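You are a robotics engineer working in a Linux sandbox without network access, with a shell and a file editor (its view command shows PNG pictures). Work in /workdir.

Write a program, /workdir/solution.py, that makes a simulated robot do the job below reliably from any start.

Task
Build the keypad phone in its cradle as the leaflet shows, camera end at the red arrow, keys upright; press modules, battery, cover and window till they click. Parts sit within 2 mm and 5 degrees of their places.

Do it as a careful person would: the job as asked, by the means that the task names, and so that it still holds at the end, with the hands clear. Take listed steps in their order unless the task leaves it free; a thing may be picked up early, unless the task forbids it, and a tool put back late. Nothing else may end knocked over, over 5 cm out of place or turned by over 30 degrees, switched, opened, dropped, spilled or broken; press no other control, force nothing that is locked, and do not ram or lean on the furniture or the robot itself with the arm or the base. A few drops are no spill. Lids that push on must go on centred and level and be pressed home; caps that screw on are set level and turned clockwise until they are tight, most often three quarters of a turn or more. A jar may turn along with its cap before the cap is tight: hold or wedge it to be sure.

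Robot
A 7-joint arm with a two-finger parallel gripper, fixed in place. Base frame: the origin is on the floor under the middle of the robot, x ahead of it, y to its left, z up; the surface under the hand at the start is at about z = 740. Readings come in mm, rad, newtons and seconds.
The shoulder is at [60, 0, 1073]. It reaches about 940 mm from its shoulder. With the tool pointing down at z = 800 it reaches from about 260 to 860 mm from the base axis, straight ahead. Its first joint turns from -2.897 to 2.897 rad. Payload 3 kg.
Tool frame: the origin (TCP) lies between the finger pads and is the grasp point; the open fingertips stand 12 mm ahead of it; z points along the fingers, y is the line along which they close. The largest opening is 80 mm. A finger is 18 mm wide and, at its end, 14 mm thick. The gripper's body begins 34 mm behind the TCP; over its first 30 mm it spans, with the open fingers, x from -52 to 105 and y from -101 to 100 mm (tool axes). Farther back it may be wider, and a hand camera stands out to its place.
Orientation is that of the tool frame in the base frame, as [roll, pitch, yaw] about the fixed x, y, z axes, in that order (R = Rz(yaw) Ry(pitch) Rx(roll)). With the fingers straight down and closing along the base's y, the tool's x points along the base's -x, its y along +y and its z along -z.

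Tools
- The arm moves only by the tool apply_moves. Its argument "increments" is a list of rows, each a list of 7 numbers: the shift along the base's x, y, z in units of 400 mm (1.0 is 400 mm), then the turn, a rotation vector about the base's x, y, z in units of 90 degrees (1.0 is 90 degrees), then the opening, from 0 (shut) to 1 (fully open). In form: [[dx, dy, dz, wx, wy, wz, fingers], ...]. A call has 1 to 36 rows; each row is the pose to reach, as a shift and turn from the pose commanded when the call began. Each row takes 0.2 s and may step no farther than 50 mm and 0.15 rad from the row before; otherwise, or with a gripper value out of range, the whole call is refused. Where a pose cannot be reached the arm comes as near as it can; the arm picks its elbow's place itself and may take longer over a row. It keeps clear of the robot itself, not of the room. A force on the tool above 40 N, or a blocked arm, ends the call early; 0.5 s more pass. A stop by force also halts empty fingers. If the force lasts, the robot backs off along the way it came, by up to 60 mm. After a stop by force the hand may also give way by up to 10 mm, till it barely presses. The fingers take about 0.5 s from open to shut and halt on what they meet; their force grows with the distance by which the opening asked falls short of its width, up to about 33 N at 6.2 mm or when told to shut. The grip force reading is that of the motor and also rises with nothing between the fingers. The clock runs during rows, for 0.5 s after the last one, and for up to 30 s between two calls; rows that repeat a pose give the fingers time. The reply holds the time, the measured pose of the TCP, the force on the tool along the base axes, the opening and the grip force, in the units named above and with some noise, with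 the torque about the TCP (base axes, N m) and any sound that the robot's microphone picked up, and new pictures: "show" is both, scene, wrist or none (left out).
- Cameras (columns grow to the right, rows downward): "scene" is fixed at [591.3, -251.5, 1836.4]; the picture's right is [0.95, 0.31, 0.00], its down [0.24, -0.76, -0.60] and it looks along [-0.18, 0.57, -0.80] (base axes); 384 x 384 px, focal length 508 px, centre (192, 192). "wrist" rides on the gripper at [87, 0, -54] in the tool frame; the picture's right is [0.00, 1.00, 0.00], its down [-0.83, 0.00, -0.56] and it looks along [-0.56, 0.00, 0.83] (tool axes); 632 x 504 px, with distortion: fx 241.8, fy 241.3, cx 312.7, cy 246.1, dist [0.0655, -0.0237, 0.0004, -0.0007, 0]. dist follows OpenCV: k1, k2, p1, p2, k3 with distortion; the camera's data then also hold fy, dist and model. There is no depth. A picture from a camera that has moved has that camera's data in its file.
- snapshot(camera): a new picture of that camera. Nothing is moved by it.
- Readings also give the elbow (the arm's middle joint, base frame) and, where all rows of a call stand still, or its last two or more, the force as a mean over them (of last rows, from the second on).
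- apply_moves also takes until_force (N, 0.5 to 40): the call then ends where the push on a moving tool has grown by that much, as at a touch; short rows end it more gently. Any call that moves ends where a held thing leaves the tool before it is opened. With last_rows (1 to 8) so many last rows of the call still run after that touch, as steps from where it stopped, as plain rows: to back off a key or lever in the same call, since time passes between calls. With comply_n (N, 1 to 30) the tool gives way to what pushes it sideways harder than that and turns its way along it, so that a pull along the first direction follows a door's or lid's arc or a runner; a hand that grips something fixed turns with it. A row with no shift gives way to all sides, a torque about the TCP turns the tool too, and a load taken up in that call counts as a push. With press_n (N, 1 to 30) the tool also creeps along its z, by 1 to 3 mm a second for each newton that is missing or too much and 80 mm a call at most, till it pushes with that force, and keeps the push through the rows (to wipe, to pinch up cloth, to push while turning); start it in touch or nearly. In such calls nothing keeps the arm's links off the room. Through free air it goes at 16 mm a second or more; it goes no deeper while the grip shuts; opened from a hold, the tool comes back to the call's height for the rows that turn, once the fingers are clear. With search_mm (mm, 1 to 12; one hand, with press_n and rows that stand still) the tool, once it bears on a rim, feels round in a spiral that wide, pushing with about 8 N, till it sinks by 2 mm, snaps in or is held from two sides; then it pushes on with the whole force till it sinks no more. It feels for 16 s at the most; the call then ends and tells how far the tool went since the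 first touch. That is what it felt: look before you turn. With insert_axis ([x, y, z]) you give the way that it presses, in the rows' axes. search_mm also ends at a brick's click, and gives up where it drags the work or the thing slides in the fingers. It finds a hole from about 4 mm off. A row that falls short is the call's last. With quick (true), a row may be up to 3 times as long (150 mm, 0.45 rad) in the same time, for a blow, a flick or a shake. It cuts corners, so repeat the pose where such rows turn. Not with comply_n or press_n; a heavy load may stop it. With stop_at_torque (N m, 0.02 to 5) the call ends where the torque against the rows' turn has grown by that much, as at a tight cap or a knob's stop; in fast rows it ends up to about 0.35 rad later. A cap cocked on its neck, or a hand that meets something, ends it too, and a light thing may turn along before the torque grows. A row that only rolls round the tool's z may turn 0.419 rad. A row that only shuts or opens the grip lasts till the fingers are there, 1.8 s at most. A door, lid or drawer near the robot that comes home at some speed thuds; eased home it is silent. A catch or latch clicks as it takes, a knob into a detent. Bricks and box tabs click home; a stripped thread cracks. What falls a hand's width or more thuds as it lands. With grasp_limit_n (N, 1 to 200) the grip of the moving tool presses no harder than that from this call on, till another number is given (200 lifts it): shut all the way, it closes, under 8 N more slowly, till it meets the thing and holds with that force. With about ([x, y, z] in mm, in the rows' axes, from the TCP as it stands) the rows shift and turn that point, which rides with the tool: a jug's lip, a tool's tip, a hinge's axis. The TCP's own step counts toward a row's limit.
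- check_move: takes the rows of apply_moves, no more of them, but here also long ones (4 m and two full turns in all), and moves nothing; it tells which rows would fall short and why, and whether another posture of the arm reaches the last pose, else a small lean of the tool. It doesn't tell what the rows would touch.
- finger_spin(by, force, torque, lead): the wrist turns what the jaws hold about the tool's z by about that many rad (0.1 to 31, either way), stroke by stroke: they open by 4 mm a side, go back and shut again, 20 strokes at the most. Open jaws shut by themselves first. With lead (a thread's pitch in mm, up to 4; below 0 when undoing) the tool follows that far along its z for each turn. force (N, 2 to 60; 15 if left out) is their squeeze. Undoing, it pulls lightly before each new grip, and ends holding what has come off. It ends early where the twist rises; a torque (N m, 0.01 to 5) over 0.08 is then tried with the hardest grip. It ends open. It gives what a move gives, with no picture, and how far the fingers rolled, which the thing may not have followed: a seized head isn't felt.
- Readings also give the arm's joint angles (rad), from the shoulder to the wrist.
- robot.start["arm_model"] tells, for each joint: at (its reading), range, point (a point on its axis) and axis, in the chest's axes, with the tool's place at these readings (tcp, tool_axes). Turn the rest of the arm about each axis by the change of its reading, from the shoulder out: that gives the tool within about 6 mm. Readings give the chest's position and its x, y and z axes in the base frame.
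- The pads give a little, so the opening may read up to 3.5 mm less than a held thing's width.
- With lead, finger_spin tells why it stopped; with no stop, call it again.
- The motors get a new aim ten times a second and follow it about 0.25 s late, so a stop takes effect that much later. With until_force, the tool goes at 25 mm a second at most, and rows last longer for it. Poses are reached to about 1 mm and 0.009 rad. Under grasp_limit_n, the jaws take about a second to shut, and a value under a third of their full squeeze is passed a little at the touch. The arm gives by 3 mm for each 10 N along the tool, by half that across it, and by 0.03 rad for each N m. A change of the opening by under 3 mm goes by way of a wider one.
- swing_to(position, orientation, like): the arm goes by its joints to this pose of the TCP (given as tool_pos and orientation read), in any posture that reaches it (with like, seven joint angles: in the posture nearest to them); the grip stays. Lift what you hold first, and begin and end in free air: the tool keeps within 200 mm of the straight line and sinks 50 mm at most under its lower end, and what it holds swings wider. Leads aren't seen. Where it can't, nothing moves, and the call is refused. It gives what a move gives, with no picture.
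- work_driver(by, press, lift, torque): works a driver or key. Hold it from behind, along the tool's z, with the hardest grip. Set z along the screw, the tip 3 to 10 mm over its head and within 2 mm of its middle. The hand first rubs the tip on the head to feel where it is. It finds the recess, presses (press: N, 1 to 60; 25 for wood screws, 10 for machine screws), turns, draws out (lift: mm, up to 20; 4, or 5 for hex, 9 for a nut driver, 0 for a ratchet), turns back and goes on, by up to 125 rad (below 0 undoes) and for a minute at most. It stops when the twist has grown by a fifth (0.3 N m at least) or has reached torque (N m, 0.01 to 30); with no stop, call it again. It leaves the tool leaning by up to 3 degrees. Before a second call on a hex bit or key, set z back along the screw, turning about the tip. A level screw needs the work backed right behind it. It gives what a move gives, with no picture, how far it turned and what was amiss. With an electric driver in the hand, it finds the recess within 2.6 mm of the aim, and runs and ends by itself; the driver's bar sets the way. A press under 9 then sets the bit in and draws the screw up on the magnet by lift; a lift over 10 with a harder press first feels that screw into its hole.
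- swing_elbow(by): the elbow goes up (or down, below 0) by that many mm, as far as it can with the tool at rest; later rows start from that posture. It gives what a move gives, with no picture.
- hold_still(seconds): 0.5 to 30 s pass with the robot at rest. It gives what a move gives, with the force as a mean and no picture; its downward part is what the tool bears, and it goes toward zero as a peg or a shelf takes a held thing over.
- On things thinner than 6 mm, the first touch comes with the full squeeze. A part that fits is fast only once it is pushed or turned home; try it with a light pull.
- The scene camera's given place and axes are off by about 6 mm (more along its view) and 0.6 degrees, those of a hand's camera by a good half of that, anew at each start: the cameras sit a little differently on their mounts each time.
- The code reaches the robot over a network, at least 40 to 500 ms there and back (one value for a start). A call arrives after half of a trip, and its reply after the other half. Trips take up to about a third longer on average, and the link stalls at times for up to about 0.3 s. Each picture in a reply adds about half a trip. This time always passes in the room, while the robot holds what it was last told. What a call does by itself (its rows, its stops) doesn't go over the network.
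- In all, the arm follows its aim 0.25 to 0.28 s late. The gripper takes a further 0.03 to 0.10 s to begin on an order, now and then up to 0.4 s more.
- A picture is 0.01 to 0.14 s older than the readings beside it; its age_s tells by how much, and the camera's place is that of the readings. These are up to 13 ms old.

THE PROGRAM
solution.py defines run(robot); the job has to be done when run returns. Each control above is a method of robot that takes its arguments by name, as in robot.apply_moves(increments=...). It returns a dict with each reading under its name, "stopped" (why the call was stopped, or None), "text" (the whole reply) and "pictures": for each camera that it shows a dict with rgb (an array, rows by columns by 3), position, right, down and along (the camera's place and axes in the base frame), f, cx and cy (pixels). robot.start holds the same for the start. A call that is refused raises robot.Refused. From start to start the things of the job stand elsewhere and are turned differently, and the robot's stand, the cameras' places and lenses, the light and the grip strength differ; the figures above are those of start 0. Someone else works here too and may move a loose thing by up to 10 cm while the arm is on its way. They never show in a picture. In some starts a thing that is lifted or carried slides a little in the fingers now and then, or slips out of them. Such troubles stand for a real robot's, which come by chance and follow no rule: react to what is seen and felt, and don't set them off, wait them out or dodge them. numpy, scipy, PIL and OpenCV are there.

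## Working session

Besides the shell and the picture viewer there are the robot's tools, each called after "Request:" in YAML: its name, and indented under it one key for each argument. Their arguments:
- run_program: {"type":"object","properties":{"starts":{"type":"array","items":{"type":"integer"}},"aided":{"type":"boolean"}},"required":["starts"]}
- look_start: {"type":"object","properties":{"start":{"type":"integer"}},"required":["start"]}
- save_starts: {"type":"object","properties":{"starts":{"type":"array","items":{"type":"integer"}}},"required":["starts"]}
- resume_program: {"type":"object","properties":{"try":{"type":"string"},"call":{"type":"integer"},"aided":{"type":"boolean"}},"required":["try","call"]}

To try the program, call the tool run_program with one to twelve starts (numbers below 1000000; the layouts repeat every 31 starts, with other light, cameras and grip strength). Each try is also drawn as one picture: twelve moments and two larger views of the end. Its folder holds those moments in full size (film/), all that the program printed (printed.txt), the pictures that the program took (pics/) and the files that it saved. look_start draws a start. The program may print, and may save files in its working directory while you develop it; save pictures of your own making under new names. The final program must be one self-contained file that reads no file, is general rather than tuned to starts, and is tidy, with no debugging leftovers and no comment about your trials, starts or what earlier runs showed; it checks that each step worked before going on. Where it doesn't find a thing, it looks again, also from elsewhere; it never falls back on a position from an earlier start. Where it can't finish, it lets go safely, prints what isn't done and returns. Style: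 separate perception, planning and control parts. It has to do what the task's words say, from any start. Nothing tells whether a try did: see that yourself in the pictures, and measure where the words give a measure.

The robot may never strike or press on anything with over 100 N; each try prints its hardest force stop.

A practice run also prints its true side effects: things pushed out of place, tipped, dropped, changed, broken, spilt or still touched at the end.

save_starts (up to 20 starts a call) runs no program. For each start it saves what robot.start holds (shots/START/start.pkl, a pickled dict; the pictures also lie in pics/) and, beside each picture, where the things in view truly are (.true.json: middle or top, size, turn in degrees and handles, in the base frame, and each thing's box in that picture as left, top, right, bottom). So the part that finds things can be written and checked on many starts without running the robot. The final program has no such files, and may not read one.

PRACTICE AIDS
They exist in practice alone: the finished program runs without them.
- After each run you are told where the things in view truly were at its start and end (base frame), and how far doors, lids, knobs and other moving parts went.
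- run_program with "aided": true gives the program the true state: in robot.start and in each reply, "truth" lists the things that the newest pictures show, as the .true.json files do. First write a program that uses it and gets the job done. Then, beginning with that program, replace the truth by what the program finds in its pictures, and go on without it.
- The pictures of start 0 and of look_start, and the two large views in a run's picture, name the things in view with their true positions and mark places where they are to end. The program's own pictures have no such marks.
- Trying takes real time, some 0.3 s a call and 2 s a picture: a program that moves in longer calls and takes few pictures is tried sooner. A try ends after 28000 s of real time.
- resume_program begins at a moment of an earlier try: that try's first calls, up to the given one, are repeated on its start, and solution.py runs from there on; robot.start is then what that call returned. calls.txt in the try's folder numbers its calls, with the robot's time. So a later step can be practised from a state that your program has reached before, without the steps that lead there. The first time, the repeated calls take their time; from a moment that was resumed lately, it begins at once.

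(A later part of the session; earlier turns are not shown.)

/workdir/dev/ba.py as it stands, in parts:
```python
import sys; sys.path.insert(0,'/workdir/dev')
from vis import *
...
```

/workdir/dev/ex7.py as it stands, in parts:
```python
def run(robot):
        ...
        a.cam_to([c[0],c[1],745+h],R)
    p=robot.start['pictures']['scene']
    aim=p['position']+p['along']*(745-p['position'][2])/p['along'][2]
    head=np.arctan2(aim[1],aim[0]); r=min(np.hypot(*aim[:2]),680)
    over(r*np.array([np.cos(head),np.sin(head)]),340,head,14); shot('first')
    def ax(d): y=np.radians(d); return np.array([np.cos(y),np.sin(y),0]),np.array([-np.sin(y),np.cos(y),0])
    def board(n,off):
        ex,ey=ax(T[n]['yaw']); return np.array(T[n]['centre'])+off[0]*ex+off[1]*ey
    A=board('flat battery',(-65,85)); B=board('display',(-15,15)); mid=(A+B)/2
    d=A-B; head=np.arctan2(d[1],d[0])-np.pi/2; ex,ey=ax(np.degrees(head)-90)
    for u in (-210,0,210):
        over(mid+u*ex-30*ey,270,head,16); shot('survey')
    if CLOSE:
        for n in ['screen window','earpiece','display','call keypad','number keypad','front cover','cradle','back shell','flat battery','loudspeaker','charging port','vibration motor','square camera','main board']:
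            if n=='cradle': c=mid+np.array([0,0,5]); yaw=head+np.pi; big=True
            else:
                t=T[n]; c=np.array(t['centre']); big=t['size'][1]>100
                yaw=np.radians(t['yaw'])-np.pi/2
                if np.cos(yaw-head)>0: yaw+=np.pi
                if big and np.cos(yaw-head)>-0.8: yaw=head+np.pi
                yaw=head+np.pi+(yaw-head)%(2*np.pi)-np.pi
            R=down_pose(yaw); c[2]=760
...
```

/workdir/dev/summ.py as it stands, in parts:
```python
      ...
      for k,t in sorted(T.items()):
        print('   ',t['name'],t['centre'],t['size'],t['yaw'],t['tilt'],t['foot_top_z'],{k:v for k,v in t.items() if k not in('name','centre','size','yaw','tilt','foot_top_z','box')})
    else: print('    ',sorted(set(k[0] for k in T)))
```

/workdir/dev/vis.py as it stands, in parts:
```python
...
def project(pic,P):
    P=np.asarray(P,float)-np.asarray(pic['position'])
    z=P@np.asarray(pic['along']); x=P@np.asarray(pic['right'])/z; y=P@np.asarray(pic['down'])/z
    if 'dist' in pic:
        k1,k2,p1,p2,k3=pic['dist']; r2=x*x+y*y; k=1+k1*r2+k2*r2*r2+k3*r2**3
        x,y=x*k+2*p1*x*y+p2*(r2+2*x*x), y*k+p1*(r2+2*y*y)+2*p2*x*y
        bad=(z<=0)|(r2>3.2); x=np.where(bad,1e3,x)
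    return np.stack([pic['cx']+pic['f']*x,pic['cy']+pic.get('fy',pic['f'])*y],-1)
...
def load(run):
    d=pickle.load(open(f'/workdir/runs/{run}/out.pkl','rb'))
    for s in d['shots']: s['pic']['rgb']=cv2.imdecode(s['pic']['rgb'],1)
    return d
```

View /workdir/view/a.png

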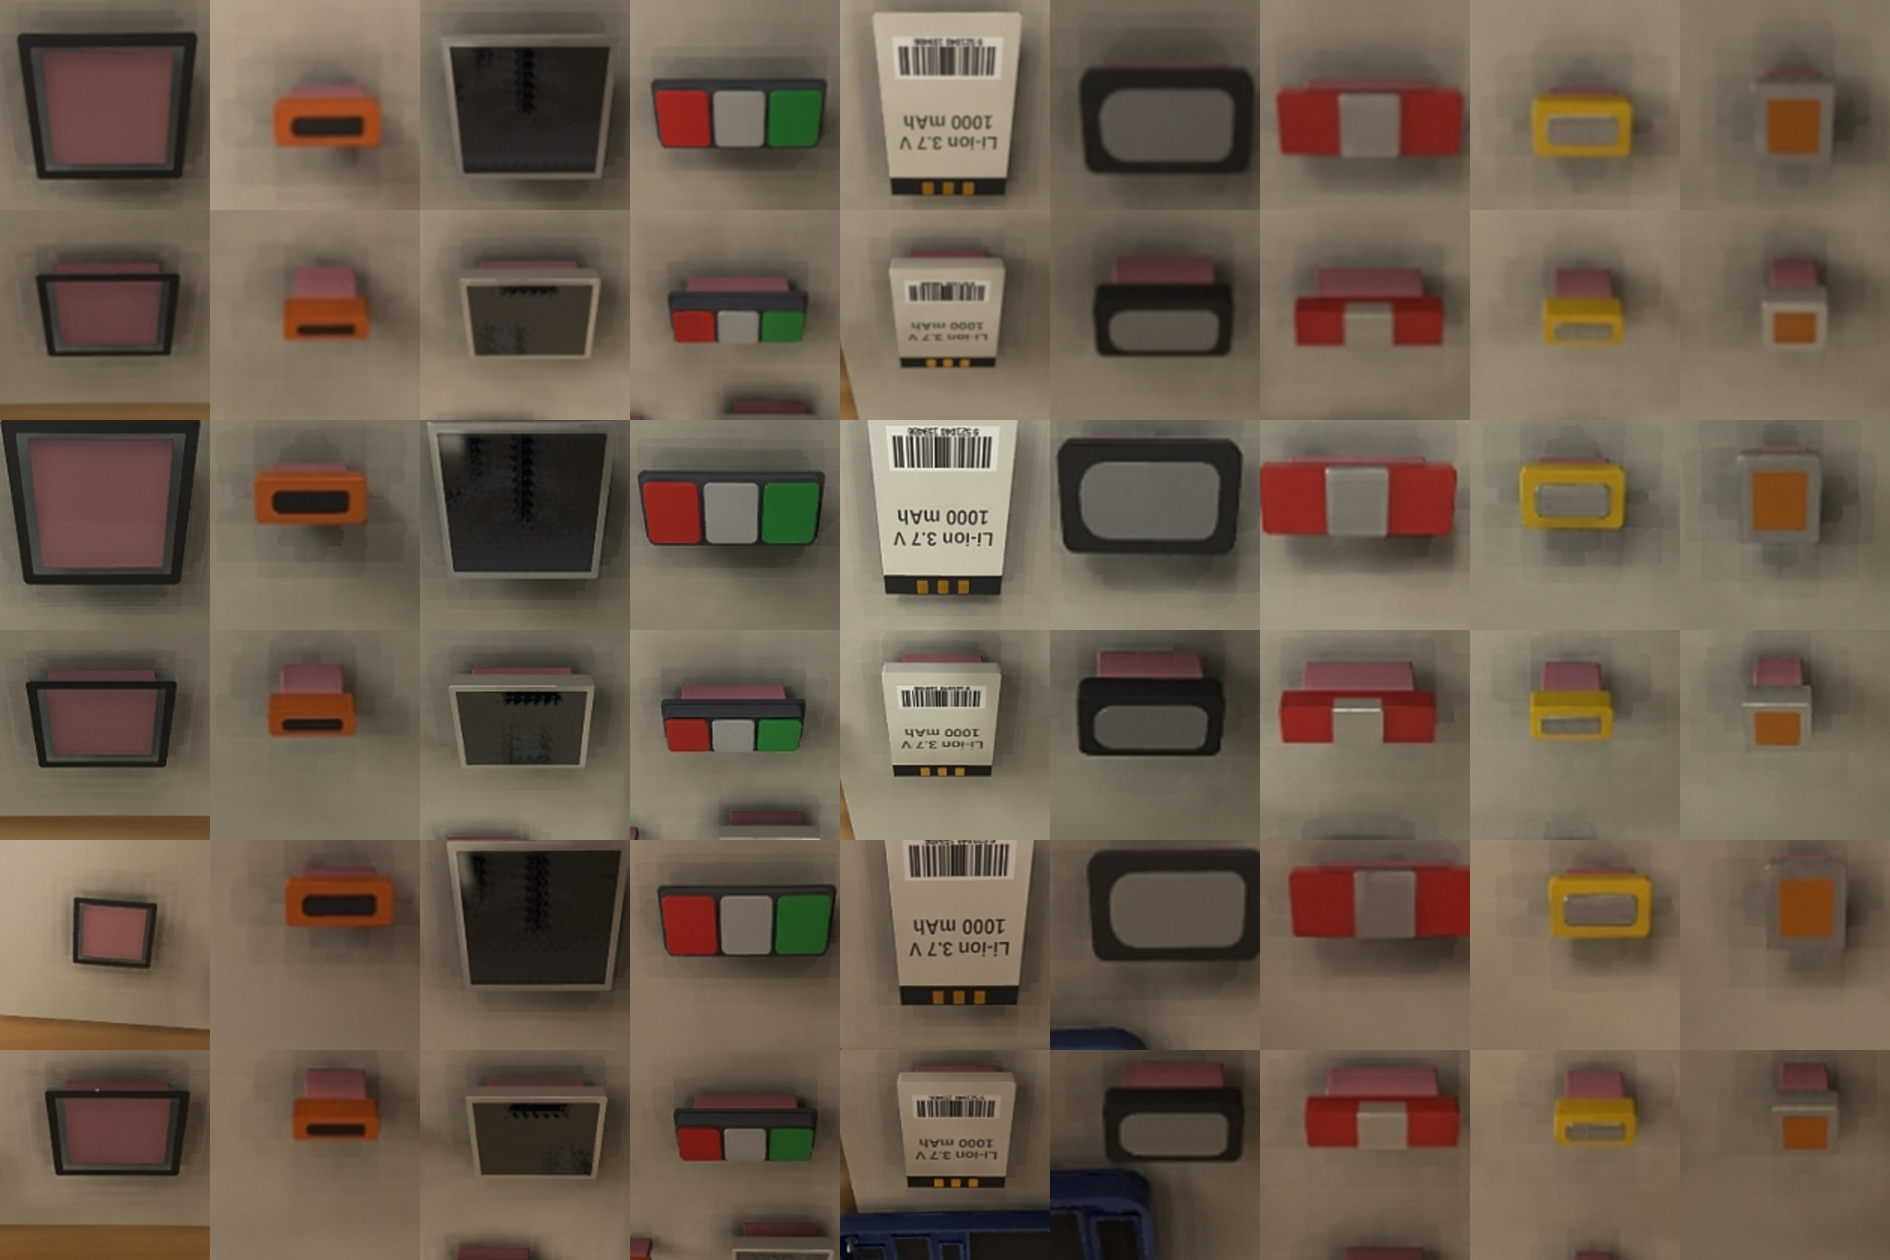

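View /workdir/view/b.png

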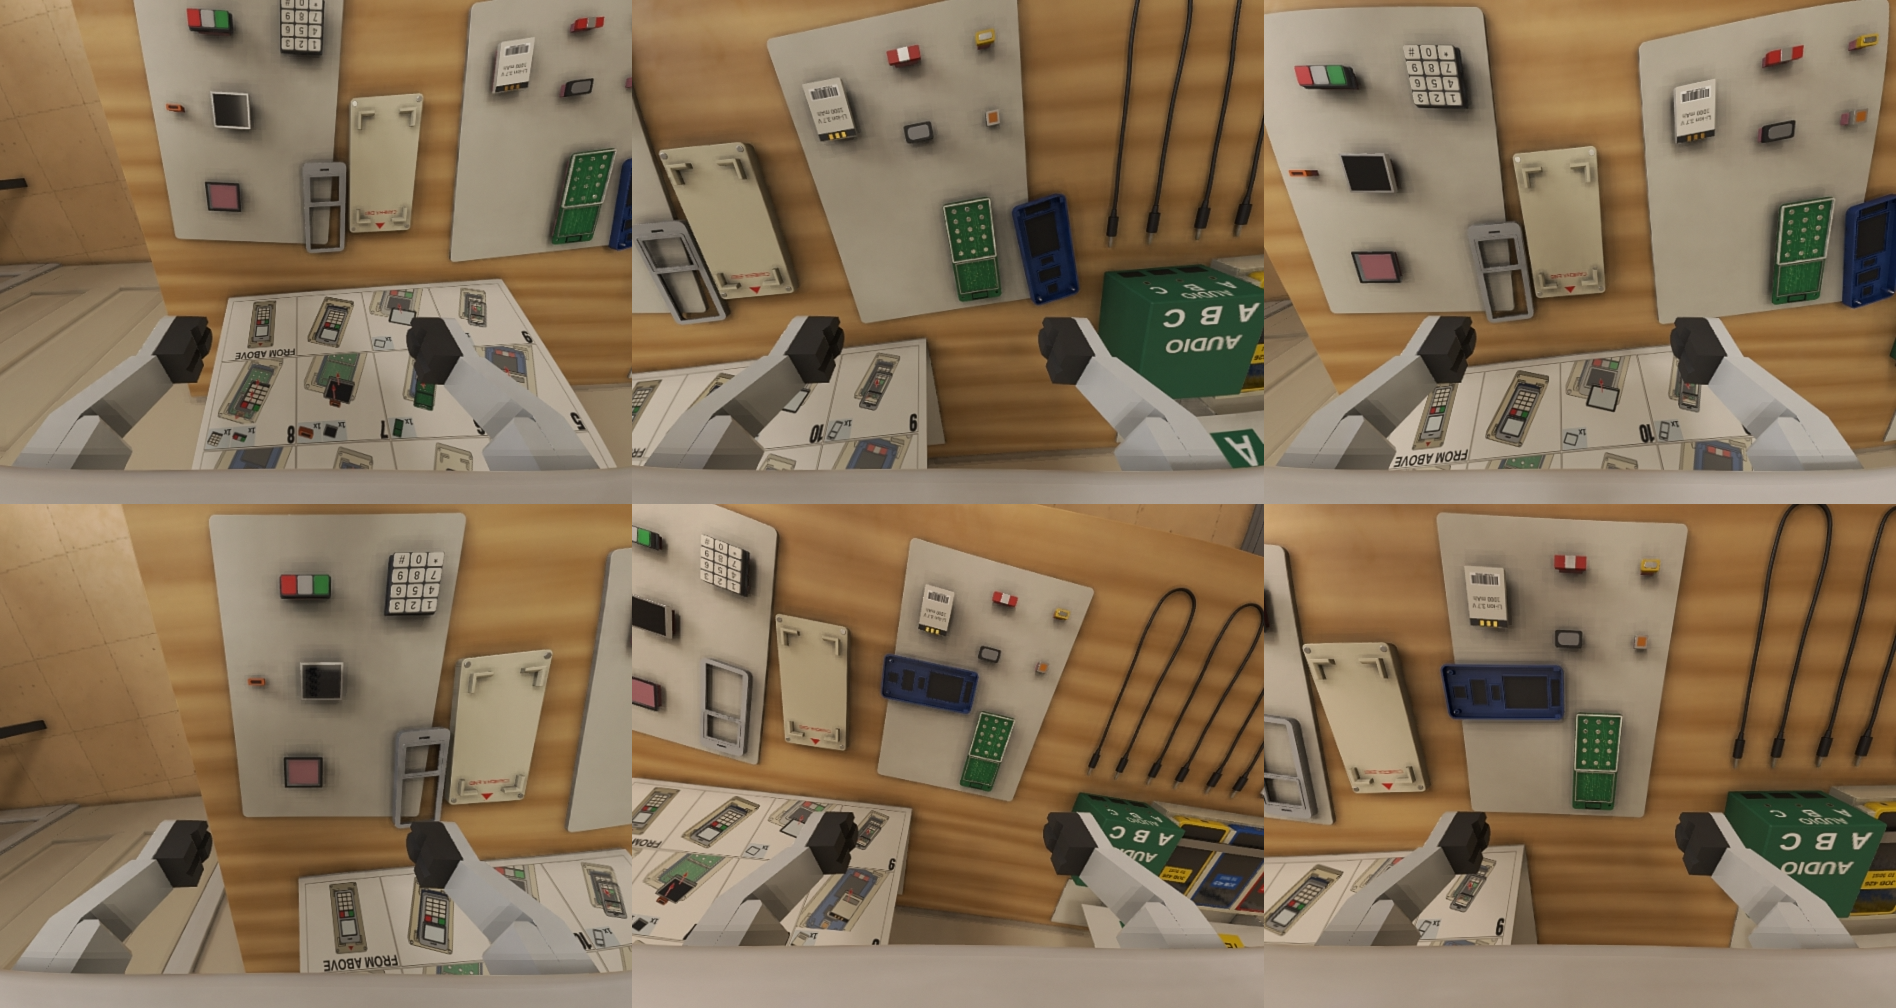

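```bash
mkdir -p /workdir/src && cd /workdir/src && cat > a_geometry.py <<'E'
"""Assembles the keypad phone in its cradle, in the order of the leaflet.

Parts: geometry helpers, shape models, perception, planning, control, and the job itself.
Lengths are in mm, angles in rad; poses are 4 x 4 matrices in the base frame.
"""
from collections import namedtuple

import cv2
import numpy as np
from scipy.spatial.transform import Rotation

# ======================================================================================
# Geometry
# ======================================================================================

UP = np.array([0.0, 0.0, 1.0])
deg = np.radians


def frame(position=(0, 0, 0), turn=(0, 0, 0)):
    """The pose with this position and this rotation (a vector or a matrix)."""
    turn = np.asarray(turn, float)
    pose = np.eye(4)
    pose[:3, :3] = turn if turn.ndim == 2 else cv2.Rodrigues(turn)[0]
    pose[:3, 3] = position
    return pose


def level(position, yaw):
    return frame(position, (0, 0, yaw))


def inverse(pose):
    return frame(-pose[:3, :3].T @ pose[:3, 3], pose[:3, :3].T)


def carry(pose, points):
    return np.asarray(points, float) @ pose[:3, :3].T + pose[:3, 3]


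def shifted(pose, by):
    return frame(pose[:3, 3] + by, pose[:3, :3])


def raised(pose, by):
    return shifted(pose, by * UP)


def turn_of(matrix):
    return Rotation.from_matrix(matrix[:3, :3]).as_rotvec()


def offset(pose, reference):
    """Shift and turn of a pose from a reference, in the reference's axes."""
    relative = inverse(reference) @ pose
    return np.r_[relative[:3, 3], turn_of(relative)]


def yaw_of(pose):
    return np.arctan2(pose[1, 0], pose[0, 0])


def tilt_of(pose):
    return np.arccos(np.clip(abs(pose[2, 2]), 0, 1))


def wrap(angle):
    return (angle + np.pi) % (2 * np.pi) - np.pi


def heading(angle):
    return np.array([np.cos(angle), np.sin(angle), 0.0])


def bearing(point):
    return np.arctan2(point[1], point[0])


Box = namedtuple("Box", "pose low high")


def box_corners(box):
    return carry(box.pose, [[x, y, z] for x in (box.low[0], box.high[0])
                            for y in (box.low[1], box.high[1]) for z in (box.low[2], box.high[2])])


def hidden_by(box, eye, points):
    """Which of the points the box hides from the eye."""
    back = inverse(box.pose)
    start = carry(back, eye)
    ray = carry(back, points) - start
    ray = np.where(np.abs(ray) < 1e-9, 1e-9, ray)
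    a, b = (np.asarray(box.low) - start) / ray, (np.asarray(box.high) - start) / ray
    enter, leave = np.minimum(a, b).max(-1), np.maximum(a, b).min(-1)
    return (enter < leave) & (enter < 0.998) & (leave > 0)


E
cat > b_models.py <<'E'
# ======================================================================================
# Shape models
# ======================================================================================
# A part's frame lies in the middle of its underside, with y towards the phone's camera end.

WHITE, PALE, STEEL = (1.2, 1.2, 1.2), (1.0, 1.0, 1.0), (0.8, 0.8, 0.82)
SHADE, BLACK, CREAM = (0.45, 0.45, 0.45), (0.25, 0.26, 0.28), (1.1, 1.08, 0.95)
RED, GREEN, BLUE = (0.95, 0.2, 0.2), (0.24, 0.55, 0.32), (0.18, 0.27, 0.6)
ORANGE, YELLOW, PINK = (1.0, 0.5, 0.16), (1.12, 0.95, 0.15), (0.8, 0.52, 0.62)

BRIGHT, DARK, ANY = (1, 1, 1), (-1, -1, -1), (0, 0, 0)
REDDER, GREENER, BLUER = (2, -1, -1), (-1, 2, -1), (-1, 0, 1)
WARMER, LESS_RED, LESS_GREEN = (1, 0, -1), (-2, 1, 1), (1, -2, 1)

# A rounded rectangle seen from above.  z: height of its upper edge; step: how far it stands
# above (+) or lies below (-) what is around it; contrast: how its colour differs from that
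# (None: no usable edge); colour: relative to the parts boards' grey (None: see-through).
Face = namedtuple("Face", "x y width length radius z step colour contrast")


def outline(face, spacing):
    """Points along the edge of a face, with their outward normals."""
    a, b, r = face.width / 2, face.length / 2, face.radius
    points, normals = [], []
    for nx, ny, half, out in ((1, 0, b, a), (-1, 0, b, a), (0, 1, a, b), (0, -1, a, b)):
        span = half - max(r, 0.7)
        count = int(np.ceil(2 * span / spacing)) if span > 0.2 else 0
        for i in range(count):
            along = span * ((2 * i + 1) / count - 1)
            points.append((nx * out + abs(ny) * along, ny * out + abs(nx) * along))
            normals.append((nx, ny))
    arcs = int(r * np.pi / 2 / spacing + 0.5) if r >= 2 else 0
    for i in range(4 * arcs):
        n = heading((i + 0.5) * np.pi / 2 / arcs)[:2]
        points.append(np.sign(n) * (a - r, b - r) + r * n)
        normals.append(n)
    return np.reshape(points, (-1, 2)) + (face.x, face.y), np.reshape(normals, (-1, 2))


class Shape:
    """What a thing looks like: its faces, and the edge points taken from them."""

    def __init__(self, name, size, faces, symmetry=1, walls=()):
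        self.name, self.size, self.faces = name, np.array(size, float), faces
        self.symmetry, self.walls = symmetry, walls
        spacing = float(np.clip(max(size) / 40, 1.0, 2.5))
        rows = []
        for index, face in enumerate(faces):
            if face.contrast is not None:
                for p, n in zip(*outline(face, spacing)):
                    rows.append([*p, face.z, *n, 0, face.step, *face.contrast, index])
        rows = np.array(rows, float)
        self.points, self.normals, self.steps = rows[:, :3], rows[:, 3:6], rows[:, 6]
        self.contrasts = rows[:, 7:10] / np.maximum(np.linalg.norm(rows[:, 7:10], axis=1), 1e-9)[:, None]
        self.face_of = rows[:, 10].astype(int)
        self.face_z = float(np.median(self.points[:, 2]))

    def box(self, pose, margin=0.0):
        half = self.size[:2] / 2 + margin
        return Box(pose, (*-half, 0.0), (*half, self.size[2]))


def pocket(y, width, length):
    return Face(0, y, width, length, 0, 3.0, -1.5, (0.24, 0.24, 0.26), WARMER)


CRADLE = Shape("cradle", (84, 160, 18), [
    Face(0, 0, 84, 160, 4, 12, 12, CREAM, BRIGHT),
    Face(0, 71.5, 7, 6, 2, 12, 0, RED, None),
    Face(0, 53, 42, 4, 0, 12, 0, (1.0, 0.65, 0.6), None)])
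SHELL = Shape("back shell", (56, 124, 8), [
    Face(0, 0, 56, 124, 7, 8, 8, BLUE, BLUER),
    pocket(49, 12.8, 12.8), pocket(29, 26.8, 15.8), pocket(11, 15.8, 8.8),
    pocket(-21.5, 34.8, 46.8), pocket(-53, 28.8, 9.8)],
    walls=[((26, -62, 0), (28, 62, 8)), ((-28, -62, 0), (-26, 62, 8)),
           ((-28, 60, 0), (28, 62, 8)), ((-28, -62, 0), (28, -60, 8))])
CAMERA = Shape("camera", (12, 12, 5), [
    Face(0, 0, 12, 12, 0.5, 5, 5, STEEL, ANY),
    Face(0, 0, 8, 8, 0, 5, 0, ORANGE, WARMER)], symmetry=4)
PORT = Shape("charging port", (28, 9, 5), [
    Face(0, 0, 28, 9, 0.5, 5, 5, RED, ANY),
    Face(0, 0, 9, 9, 0, 5, 0, PALE, None),
    Face(0, 0, 9, 8, 0, 5, 0, PALE, LESS_RED)], symmetry=2)
SPEAKER = Shape("loudspeaker", (26, 15, 5), [
    Face(0, 0, 26, 15, 2, 5, 5, BLACK, ANY),
    Face(0, 0, 21, 11, 3.5, 5, 0, (0.72, 0.72, 0.74), BRIGHT)], symmetry=2)
MOTOR = Shape("vibration motor", (15, 8, 5), [
    Face(0, 0, 15, 8, 1, 5, 5, YELLOW, ANY),
    Face(0, 0, 11, 4.5, 1, 5, 0, PALE, BLUER)], symmetry=2)
BATTERY = Shape("battery", (34, 46, 5), [
    Face(0, 0, 34, 46, 0.5, 5, 5, WHITE, ANY),
    Face(0, 20, 34, 6, 0, 5, 0, BLACK, DARK),
    *[Face(x, 20.5, 3.5, 4, 0, 5, 0, (1.1, 0.8, 0.3), WARMER) for x in (-6, 0, 6)],
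    Face(0, -14, 23, 7, 0, 5, 0, (0.75, 0.75, 0.75), None)])
BOARD = Shape("main board", (51, 119, 3.5), [
    Face(0, 0, 51, 119, 4, 1.2, 1.2, GREEN, GREENER),
    Face(0, -26, 50, 66, 1.5, 3.5, 2.3, WHITE, BRIGHT),
    Face(0, -26, 47, 63, 0, 3.5, -2.3, GREEN, DARK),
    Face(0, 29, 45, 39, 1, 3.2, 2, STEEL, BRIGHT),
    Face(0, 29, 43, 37, 0, 3.2, -2, GREEN, DARK),
    *[Face(x, y, 5, 5, 2.5, 1.4, 0, PALE, LESS_GREEN) for x in (-14, 0, 14) for y in (-2, -17, -28, -39, -50)]])
DISPLAY = Shape("display", (42, 36, 6), [
    Face(0, 0, 42, 36, 0.5, 6, 6, PALE, ANY),
    Face(0, 0, 38, 32, 0, 6, 0, BLACK, DARK)], symmetry=2)
EARPIECE = Shape("earpiece", (16, 6, 5), [
    Face(0, 0, 16, 6, 1, 5, 5, (1.0, 0.42, 0.17), ANY),
    Face(0, 0, 11, 3, 1, 5, 0, BLACK, BLUER)], symmetry=2)
CALL_KEYS = Shape("call keypad", (46, 16, 9), [
    Face(0, 0, 46, 16, 1, 5, 5, BLACK, DARK),
    Face(-14, 0, 13, 14, 2, 9, 0, (0.22, 0.66, 0.28), GREENER),
    Face(0, 0, 13, 14, 2, 9, 0, (0.9, 0.9, 0.92), BRIGHT),
    Face(14, 0, 13, 14, 2, 9, 0, RED, REDDER)])
NUMBER_KEYS = Shape("number keypad", (46, 45, 9), [
    Face(0, 0, 46, 45, 1, 5, 5, BLACK, DARK),
    *[Face(x, y, 13, 10, 2, 9, 0, (1.1, 1.1, 1.08), BRIGHT) for x in (-14, 0, 14) for y in (-16.5, -5.5, 5.5, 16.5)]])
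COVER = Shape("front cover", (56, 124, 8.3), [
    Face(0, 0, 56, 124, 7, 8.3, 8.3, (0.95, 0.98, 1.05), ANY),
    Face(0, 29, 38, 32, 0, 8.3, -1.5, SHADE, DARK),
    Face(0, 29, 31, 25, 0, 0, 0, None, None),
    Face(0, -25, 43, 62, 0, 8.3, -1.5, SHADE, DARK),
    Face(0, -25, 36, 55, 0, 0, 0, None, None),
    Face(0, 54, 12, 2.4, 1, 8.3, 0, BLACK, DARK)])
WINDOW = Shape("screen window", (44, 38, 2), [
    Face(0, 0, 44, 38, 1, 2, 2, (0.18, 0.19, 0.2), DARK),
    Face(0, 0, 38, 32, 0, 2, 0, None, BRIGHT)], symmetry=2)


E
cat > c_perception.py <<'E'
# ======================================================================================
# Perception
# ======================================================================================

# Where the hand camera is said to sit in the tool frame; its true seat is calibrated at each start.
CAMERA_SEAT = frame((86.6, 0, -53.65), [[0, -0.82688, -0.56238], [1, 0, 0], [0, -0.56238, 0.82688]])
TIP = 12.0                  # the fingertips stand this far ahead of the TCP
FINGER_WIDTH, FINGER_THICKNESS = 18.0, 14.0


def finger_boxes(tool, gap, margin=0.0):
    """The two fingertips and the shanks behind them."""
    boxes = []
    for side in (0, np.pi):
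        pose = tool @ level((0, 0, 0), side)
        half, inner = FINGER_WIDTH / 2 + margin, gap / 2
        boxes.append(Box(pose, (-half, inner - margin, -7), (half, inner + FINGER_THICKNESS + margin, TIP + margin)))
        boxes.append(Box(pose, (-half - 2, inner + 5, -22), (half + 2, inner + 25, -5)))
        boxes.append(Box(pose, (-half - 3, inner + 12, -40), (half + 3, inner + 29, -22)))
    return boxes


class Mount:
    """How the hand camera sits off its given place, and the colour of the light."""

    def __init__(self):
        self.error = np.eye(4)
        self.tint = np.ones(3)


class View:
    """A picture of the hand camera with all that is needed to project into it."""

    def __init__(self, picture, gap, mount):
        self.rgb, self.gap, self.mount = picture["rgb"], gap, mount
        axes = np.column_stack([picture[k] for k in ("right", "down", "along")])
        self.given = frame(picture["position"], Rotation.from_matrix(axes).as_matrix())
        self.tool = self.given @ inverse(CAMERA_SEAT)
        self.focal = np.array([picture["f"], picture.get("fy", picture["f"])])
        self.centre = np.array([picture["cx"], picture["cy"]])
        self.distortion = picture.get("dist", np.zeros(5))
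        self.blockers = finger_boxes(self.tool, gap, 0.7) + [Box(self.tool, (-55, -105, -64), (45, 105, -35))]

    @property
    def camera(self):
        return self.given @ self.mount.error

    def project(self, points):
        p = carry(inverse(self.camera), points)
        depth = np.maximum(p[..., 2], 1e-3)
        x, y = np.clip(p[..., 0] / depth, -1.6, 1.6), np.clip(p[..., 1] / depth, -1.3, 1.3)
        k1, k2, p1, p2, k3 = self.distortion
        r2 = x * x + y * y
        k = 1 + r2 * (k1 + r2 * (k2 + r2 * k3))
        bent = np.stack([x * k + 2 * p1 * x * y + p2 * (r2 + 2 * x * x),
                         y * k + p1 * (r2 + 2 * y * y) + 2 * p2 * x * y], -1)
        return bent * self.focal + self.centre

    def sees(self, points, blockers=()):
        pixels = self.project(points)
        rows, columns = self.rgb.shape[:2]
        seen = ((pixels > 3) & (pixels < (columns - 4, rows - 45))).all(-1)
        eye = self.camera[:3, 3]
        for box in [*self.blockers, *blockers]:
            seen &= ~hidden_by(box, eye, points)
        return seen

    def sample(self, pixels):
        """White-balanced colours at these pixels (an array of rows by columns by 2)."""
        pixels = pixels.astype(np.float32)
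        colours = cv2.remap(self.rgb.astype(np.float32), pixels[..., 0], pixels[..., 1], cv2.INTER_CUBIC)
        return colours / self.mount.tint.astype(np.float32)


# A thing whose pose is being fitted.  prior and spread: where it is expected, and how surely
# (shifts and turns in its own axes).
class Body:
    def __init__(self, shape, pose, spread, prior=None):
        self.shape, self.pose = shape, pose
        self.prior = pose if prior is None else prior
        self.spread = np.array(spread, float)
        self.match = 0.0


LYING = (10, 10, 6, 0.02, 0.02, 0.3)
LOOSE = (10, 10, 6, 0.15, 0.15, 0.3)
Edges = namedtuple("Edges", "index points across target weight expected")


def find_edges(view, body, reach, blockers=()):
    """Looks up to `reach` pixels to either side of each of the body's visible edge points."""
    shape, pose = body.shape, body.pose
    eye = carry(inverse(pose), view.camera[:3, 3])
    wall_seen = np.sum((eye - shape.points) * shape.normals, 1) * shape.steps > 0
    foot = shape.points - np.abs(shape.steps)[:, None] * UP
    tangent = np.cross(UP, shape.normals)
    top_px = view.project(carry(pose, shape.points))
    along = view.project(carry(pose, shape.points + 0.1 * tangent)) - top_px
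    along /= np.maximum(np.linalg.norm(along, axis=1), 1e-9)[:, None]
    across = np.c_[along[:, 1], -along[:, 0]]
    outward = view.project(carry(pose, shape.points + 0.1 * shape.normals)) - top_px
    across *= np.sign(np.sum(across * outward, 1))[:, None]
    wall_px = np.abs(np.sum((view.project(carry(pose, foot)) - top_px) * across, 1))

    # A coloured wall ends at its foot; a grey one gives two edges, of use only where they coincide.
    by_hue = (np.abs(shape.contrasts.sum(1)) < 0.1) & shape.contrasts.any(1)
    points = np.where((wall_seen & by_hue)[:, None], foot, shape.points)
    slim = wall_seen & ~by_hue & (wall_px < 0.8)
    points = np.where(slim[:, None], (foot + shape.points) / 2, points)
    usable = ~wall_seen | by_hue | slim
    usable &= view.sees(carry(pose, points), [*blockers, *(Box(pose, *wall) for wall in shape.walls)]) \
        if not shape.walls else view.sees(carry(pose, points + 0.3 * (shape.steps > 0)[:, None] * shape.normals),
                                          [*blockers, *(Box(pose, *wall) for wall in shape.walls)])
    index = np.flatnonzero(usable)
    points, across, along = points[index], across[index], along[index]
    if not len(index):
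        return Edges(index, points, across, np.zeros(0), np.zeros(0), 0)

    pixels = view.project(carry(pose, points))
    steps = np.arange(-reach - 1, reach + 1.01, 0.25)
    line = pixels[:, None] + steps[None, :, None] * across[:, None]
    profile = view.sample(np.concatenate([line - along[:, None], line, line + along[:, None]]))
    profile = profile.reshape(3, len(index), -1, 3).mean(0)
    fall = (profile[:, :-6] - profile[:, 6:]) / (profile.mean((1, 2))[:, None, None] + 40)
    contrasts = shape.contrasts[index]
    response = np.where(contrasts.any(1)[:, None], np.einsum("nsc,nc->ns", fall, contrasts),
                        np.linalg.norm(fall, axis=2))
    middle, places = response[:, 1:-1], steps[4:-4]
    peaks = (middle >= response[:, :-2]) & (middle > response[:, 2:]) & (middle > 0.035)
    rating = np.where(peaks, middle * np.exp(-0.5 * (places / (0.6 * reach)) ** 2), 0)
    best, rows = rating.argmax(1), np.arange(len(index))
    before, peak, after = (response[rows, best + k] for k in range(3))
    place = places[best] + 0.125 * (before - after) / np.minimum(before - 2 * peak + after, -1e-9)
    weight = np.where(peaks[rows, best], np.minimum(peak / 0.2, 1), 0)
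    target = np.sum(pixels * across, 1) + np.where(weight > 0, place, 0)
    return Edges(index, points, across, target, weight, len(index))


def edge_errors(view, body, edges):
    """Distances in pixels from the model's edges to those found, and how they change with each point's place."""
    world = carry(body.pose, edges.points)
    moved = view.project(world[None] + 0.01 * np.vstack([np.zeros(3), np.eye(3)])[:, None])
    values = np.sum(moved * edges.across, 2)
    return values[0] - edges.target, (values[1:] - values[0]).T / 0.01, world


def fit(bodies, views, reaches=(5, 3, 2, 1.5), blockers=(), calibrate=False):
    """Moves the bodies (and, to calibrate, the camera on its mount) till their edges lie on those in the views."""
    mount, size = views[0].mount, 6 * len(bodies) + 6
    mount_spread = np.array([6, 6, 10, 0.012, 0.012, 0.012]) if calibrate else np.full(6, 1e-9)
    for reach in reaches:
        found = [(i, view, find_edges(view, body, reach, blockers)) for i, body in enumerate(bodies) for view in views]
        found = [item for item in found if item[2].expected]
        for _ in range(3):
            normal, gradient = np.zeros((size, size)), np.zeros(size)
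            for i, view, edges in found:
                body, camera = bodies[i], view.camera
                error, slope, world = edge_errors(view, body, edges)
                jacobian = np.hstack([
                    slope @ body.pose[:3, :3], np.cross(world - body.pose[:3, 3], slope) @ body.pose[:3, :3],
                    -slope @ camera[:3, :3], -np.cross(world - camera[:3, 3], slope) @ camera[:3, :3]])
                weight = edges.weight / (1 + (error / (0.25 * reach)) ** 2) / 0.7 ** 2
                slots = np.r_[6 * i:6 * i + 6, size - 6:size]
                normal[np.ix_(slots, slots)] += jacobian.T @ (weight[:, None] * jacobian)
                gradient[slots] += jacobian.T @ (weight * error)
            spread = np.concatenate([body.spread for body in bodies] + [mount_spread])
            drift = np.concatenate([offset(body.pose, body.prior) for body in bodies]
                                   + [offset(mount.error, np.eye(4)) * calibrate])
            step = -np.linalg.solve(normal + np.diag(spread ** -2.0), gradient + drift / spread ** 2)
            for i, body in enumerate(bodies):
                body.pose = body.pose @ frame(step[6 * i:6 * i + 3], step[6 * i + 3:6 * i + 6])
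            if calibrate:
                mount.error = mount.error @ frame(step[-6:-3], step[-3:])
    for i, body in enumerate(bodies):
        mine = [(view, edges) for k, view, edges in found if k == i]
        hits = sum(np.sum((np.abs(edge_errors(view, body, edges)[0]) < 0.7) & (edges.weight > 0))
                   for view, edges in mine)
        body.match = hits / max(sum(edges.expected for _, edges in mine), 0.15 * len(body.shape.points))
    return bodies


E
cd /workdir && cat > dev/lib.py <<'E'
import glob,sys,pickle
sys.path.insert(0,'/workdir/dev')
for f in sorted(glob.glob('/workdir/src/[a-z]_*.py')): exec(compile(open(f).read(),f,'exec'))
import vis
from vis import save,grid,load
np.set_printoptions(precision=2,suppress=True,linewidth=160)
NAMES={'back shell':SHELL,'main board':BOARD,'number keypad':NUMBER_KEYS,'call keypad':CALL_KEYS,'charging port':PORT,'flat battery':BATTERY,'vibration motor':MOTOR,'loudspeaker':SPEAKER,'square camera':CAMERA,'display':DISPLAY,'earpiece':EARPIECE,'front cover':COVER,'screen window':WINDOW}
def true_pose(t): return level([*t['centre'][:2],t['foot_top_z'][0]+(0 if t['tilt']==0 else 3)],deg(t['yaw']))
def overlay(view,bodies,zoom=4,pad=12,size=None,reach=1.5,blockers=()):
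    px=np.vstack([view.project(box_corners(b.shape.box(b.pose))) for b in bodies])
    lo=np.maximum(px.min(0)-pad,0).astype(int); hi=np.minimum(px.max(0)+pad,(632,504)).astype(int)
    if (hi-lo).min()<4: return np.zeros((10,10,3),np.uint8)
    if size: zoom=size/max(hi-lo)
    im=cv2.resize(view.rgb[lo[1]:hi[1],lo[0]:hi[0]],None,fx=zoom,fy=zoom,interpolation=cv2.INTER_CUBIC)
    for b in bodies:
        e=find_edges(view,b,reach,blockers)
        if not e.expected: continue
        err,_,w=edge_errors(view,b,e)
        for q,er,wt in zip(view.project(w),err,e.weight):
            c=(255,0,255) if wt==0 else (0,255,255) if abs(er)<0.7 else (255,0,0)
            cv2.circle(im,tuple(((q-lo+0.5)*zoom-0.5).round().astype(int).tolist()),1,c,-1)
    return im
def flat(view,pose,z,w,h,s):
    u=(np.arange(int(w*s))-(int(w*s)-1)/2)/s; v=-(np.arange(int(h*s))-(int(h*s)-1)/2)/s
    P=carry(pose,np.stack(np.broadcast_arrays(u[None,:],v[:,None],z),-1))
    q=view.project(P).astype(np.float32)
    return cv2.remap(view.rgb,q[...,0],q[...,1],cv2.INTER_CUBIC)
E
cat > dev/t1.py <<'E'
from lib import *
import time
out={}
for run in ['010_start10','010_start0','010_start4','010_start7','010_start18','010_start29']:
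    d=load(run); m=Mount()
    m.tint=np.median(d['shots'][2]['pic']['rgb'][485:495,250:380].reshape(-1,3),0); m.tint/=m.tint.mean()
    V=[View(s['pic'],s['gap'],m) for s in d['shots']]
    B={n:Body(sh,true_pose(d['truth'][n]),(1,1,0.3 if d['truth'][n]['tilt']==0 else 3,*([0.002 if d['truth'][n]['tilt']==0 else 0.1]*2),0.02)) for n,sh in NAMES.items()}
    t=time.time()
    big=[B[n] for n in('back shell','main board','display','screen window','flat battery','loudspeaker','call keypad')]
    fit(big,V[:4],(8,6,4,3,2),calibrate=True)
    print(run,offset(m.error,np.eye(4))*[1,1,1,1e3,1e3,1e3])
    fit(big,V,(8,5,3,2,1.5),calibrate=True)
    fit(list(B.values()),V,(3,2,1.5),calibrate=True)
    print(run,offset(m.error,np.eye(4))*[1,1,1,1e3,1e3,1e3],time.time()-t)
    print('   ',{n[-7:]:round(float(b.match),2) for n,b in B.items()})
    out[run]=(m.error,m.tint,{n:b.pose for n,b in B.items()})
pickle.dump(out,open('/workdir/dev/fits.pkl','wb'))
E
cd dev && python3 t1.py
```

```text
010_start10 [ 0.92  0.93  7.41  2.63 -0.11  6.47]
010_start10 [-0.33  1.5   7.27  0.27  1.1   5.65] 14.705844640731812
    {'k shell': 0.66, 'n board': 0.72, ' keypad': 0.65, 'ng port': 0.63, 'battery': 0.45, 'n motor': 0.84, 'speaker': 0.81, ' camera': 0.81, 'display': 0.87, 'arpiece': 0.72, 't cover': 0.83, ' window': 0.97}
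010_start0 [-0.27 -0.87 -3.35  0.69 -4.48  2.39]
010_start0 [ 0.28 -1.12 -3.58 -0.45 -3.28  2.35] 18.176129579544067
    {'k shell': 0.78, 'n board': 0.55, ' keypad': 0.64, 'ng port': 0.62, 'battery': 0.89, 'n motor': 0.82, 'speaker': 0.83, ' camera': 0.78, 'display': 0.85, 'arpiece': 0.71, 't cover': 0.78, ' window': 0.97}
010_start4 [ 1.24  3.7   3.85  0.37  2.97 -7.13]
010_start4 [ 0.91  3.12  3.7   1.88  3.85 -6.68] 17.214249849319458
    {'k shell': 0.78, 'n board': 0.66, ' keypad': 0.65, 'ng port': 0.66, 'battery': 0.91, 'n motor': 0.88, 'speaker': 0.8, ' camera': 0.89, 'display': 0.92, 'arpiece': 0.82, 't cover': 0.68, ' window': 0.96}
010_start7 [ 0.04  3.3   0.86 -6.33  1.76 -1.14]
010_start7 [-0.33  2.64  0.7  -7.68  2.92 -1.59] 16.66725206375122
    {'k shell': 0.86, 'n board': 0.65, ' keypad': 0.68, 'ng port': 0.68, 'battery': 0.94, 'n motor': 0.86, 'speaker': 0.8, ' camera': 0.9, 'display': 0.92, 'arpiece': 0.86, 't cover': 0.84, ' window': 0.97}
010_start18 [-0.85  6.16 -0.54 -3.28 -9.51  0.14]
010_start18 [-1.27  6.19 -0.54 -3.73 -9.26  0.33] 16.31300449371338
    {'k shell': 0.77, 'n board': 0.74, ' keypad': 0.66, 'ng port': 0.67, 'battery': 0.46, 'n motor': 0.67, 'speaker': 0.8, ' camera': 0.88, 'display': 0.93, 'arpiece': 0.84, 't cover': 0.81, ' window': 0.94}
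010_start29 [ 1.54 -2.4  -5.9  -8.73 -3.61  0.68]
010_start29 [ 0.82 -1.44 -5.49 -7.36 -2.87  0.77] 15.870848655700684
    {'k shell': 0.79, 'n board': 0.52, ' keypad': 0.66, 'ng port': 0.63, 'battery': 0.86, 'n motor': 0.84, 'speaker': 0.86, ' camera': 0.76, 'display': 0.81, 'arpiece': 0.71, 't cover': 0.78, ' window': 0.9}
```

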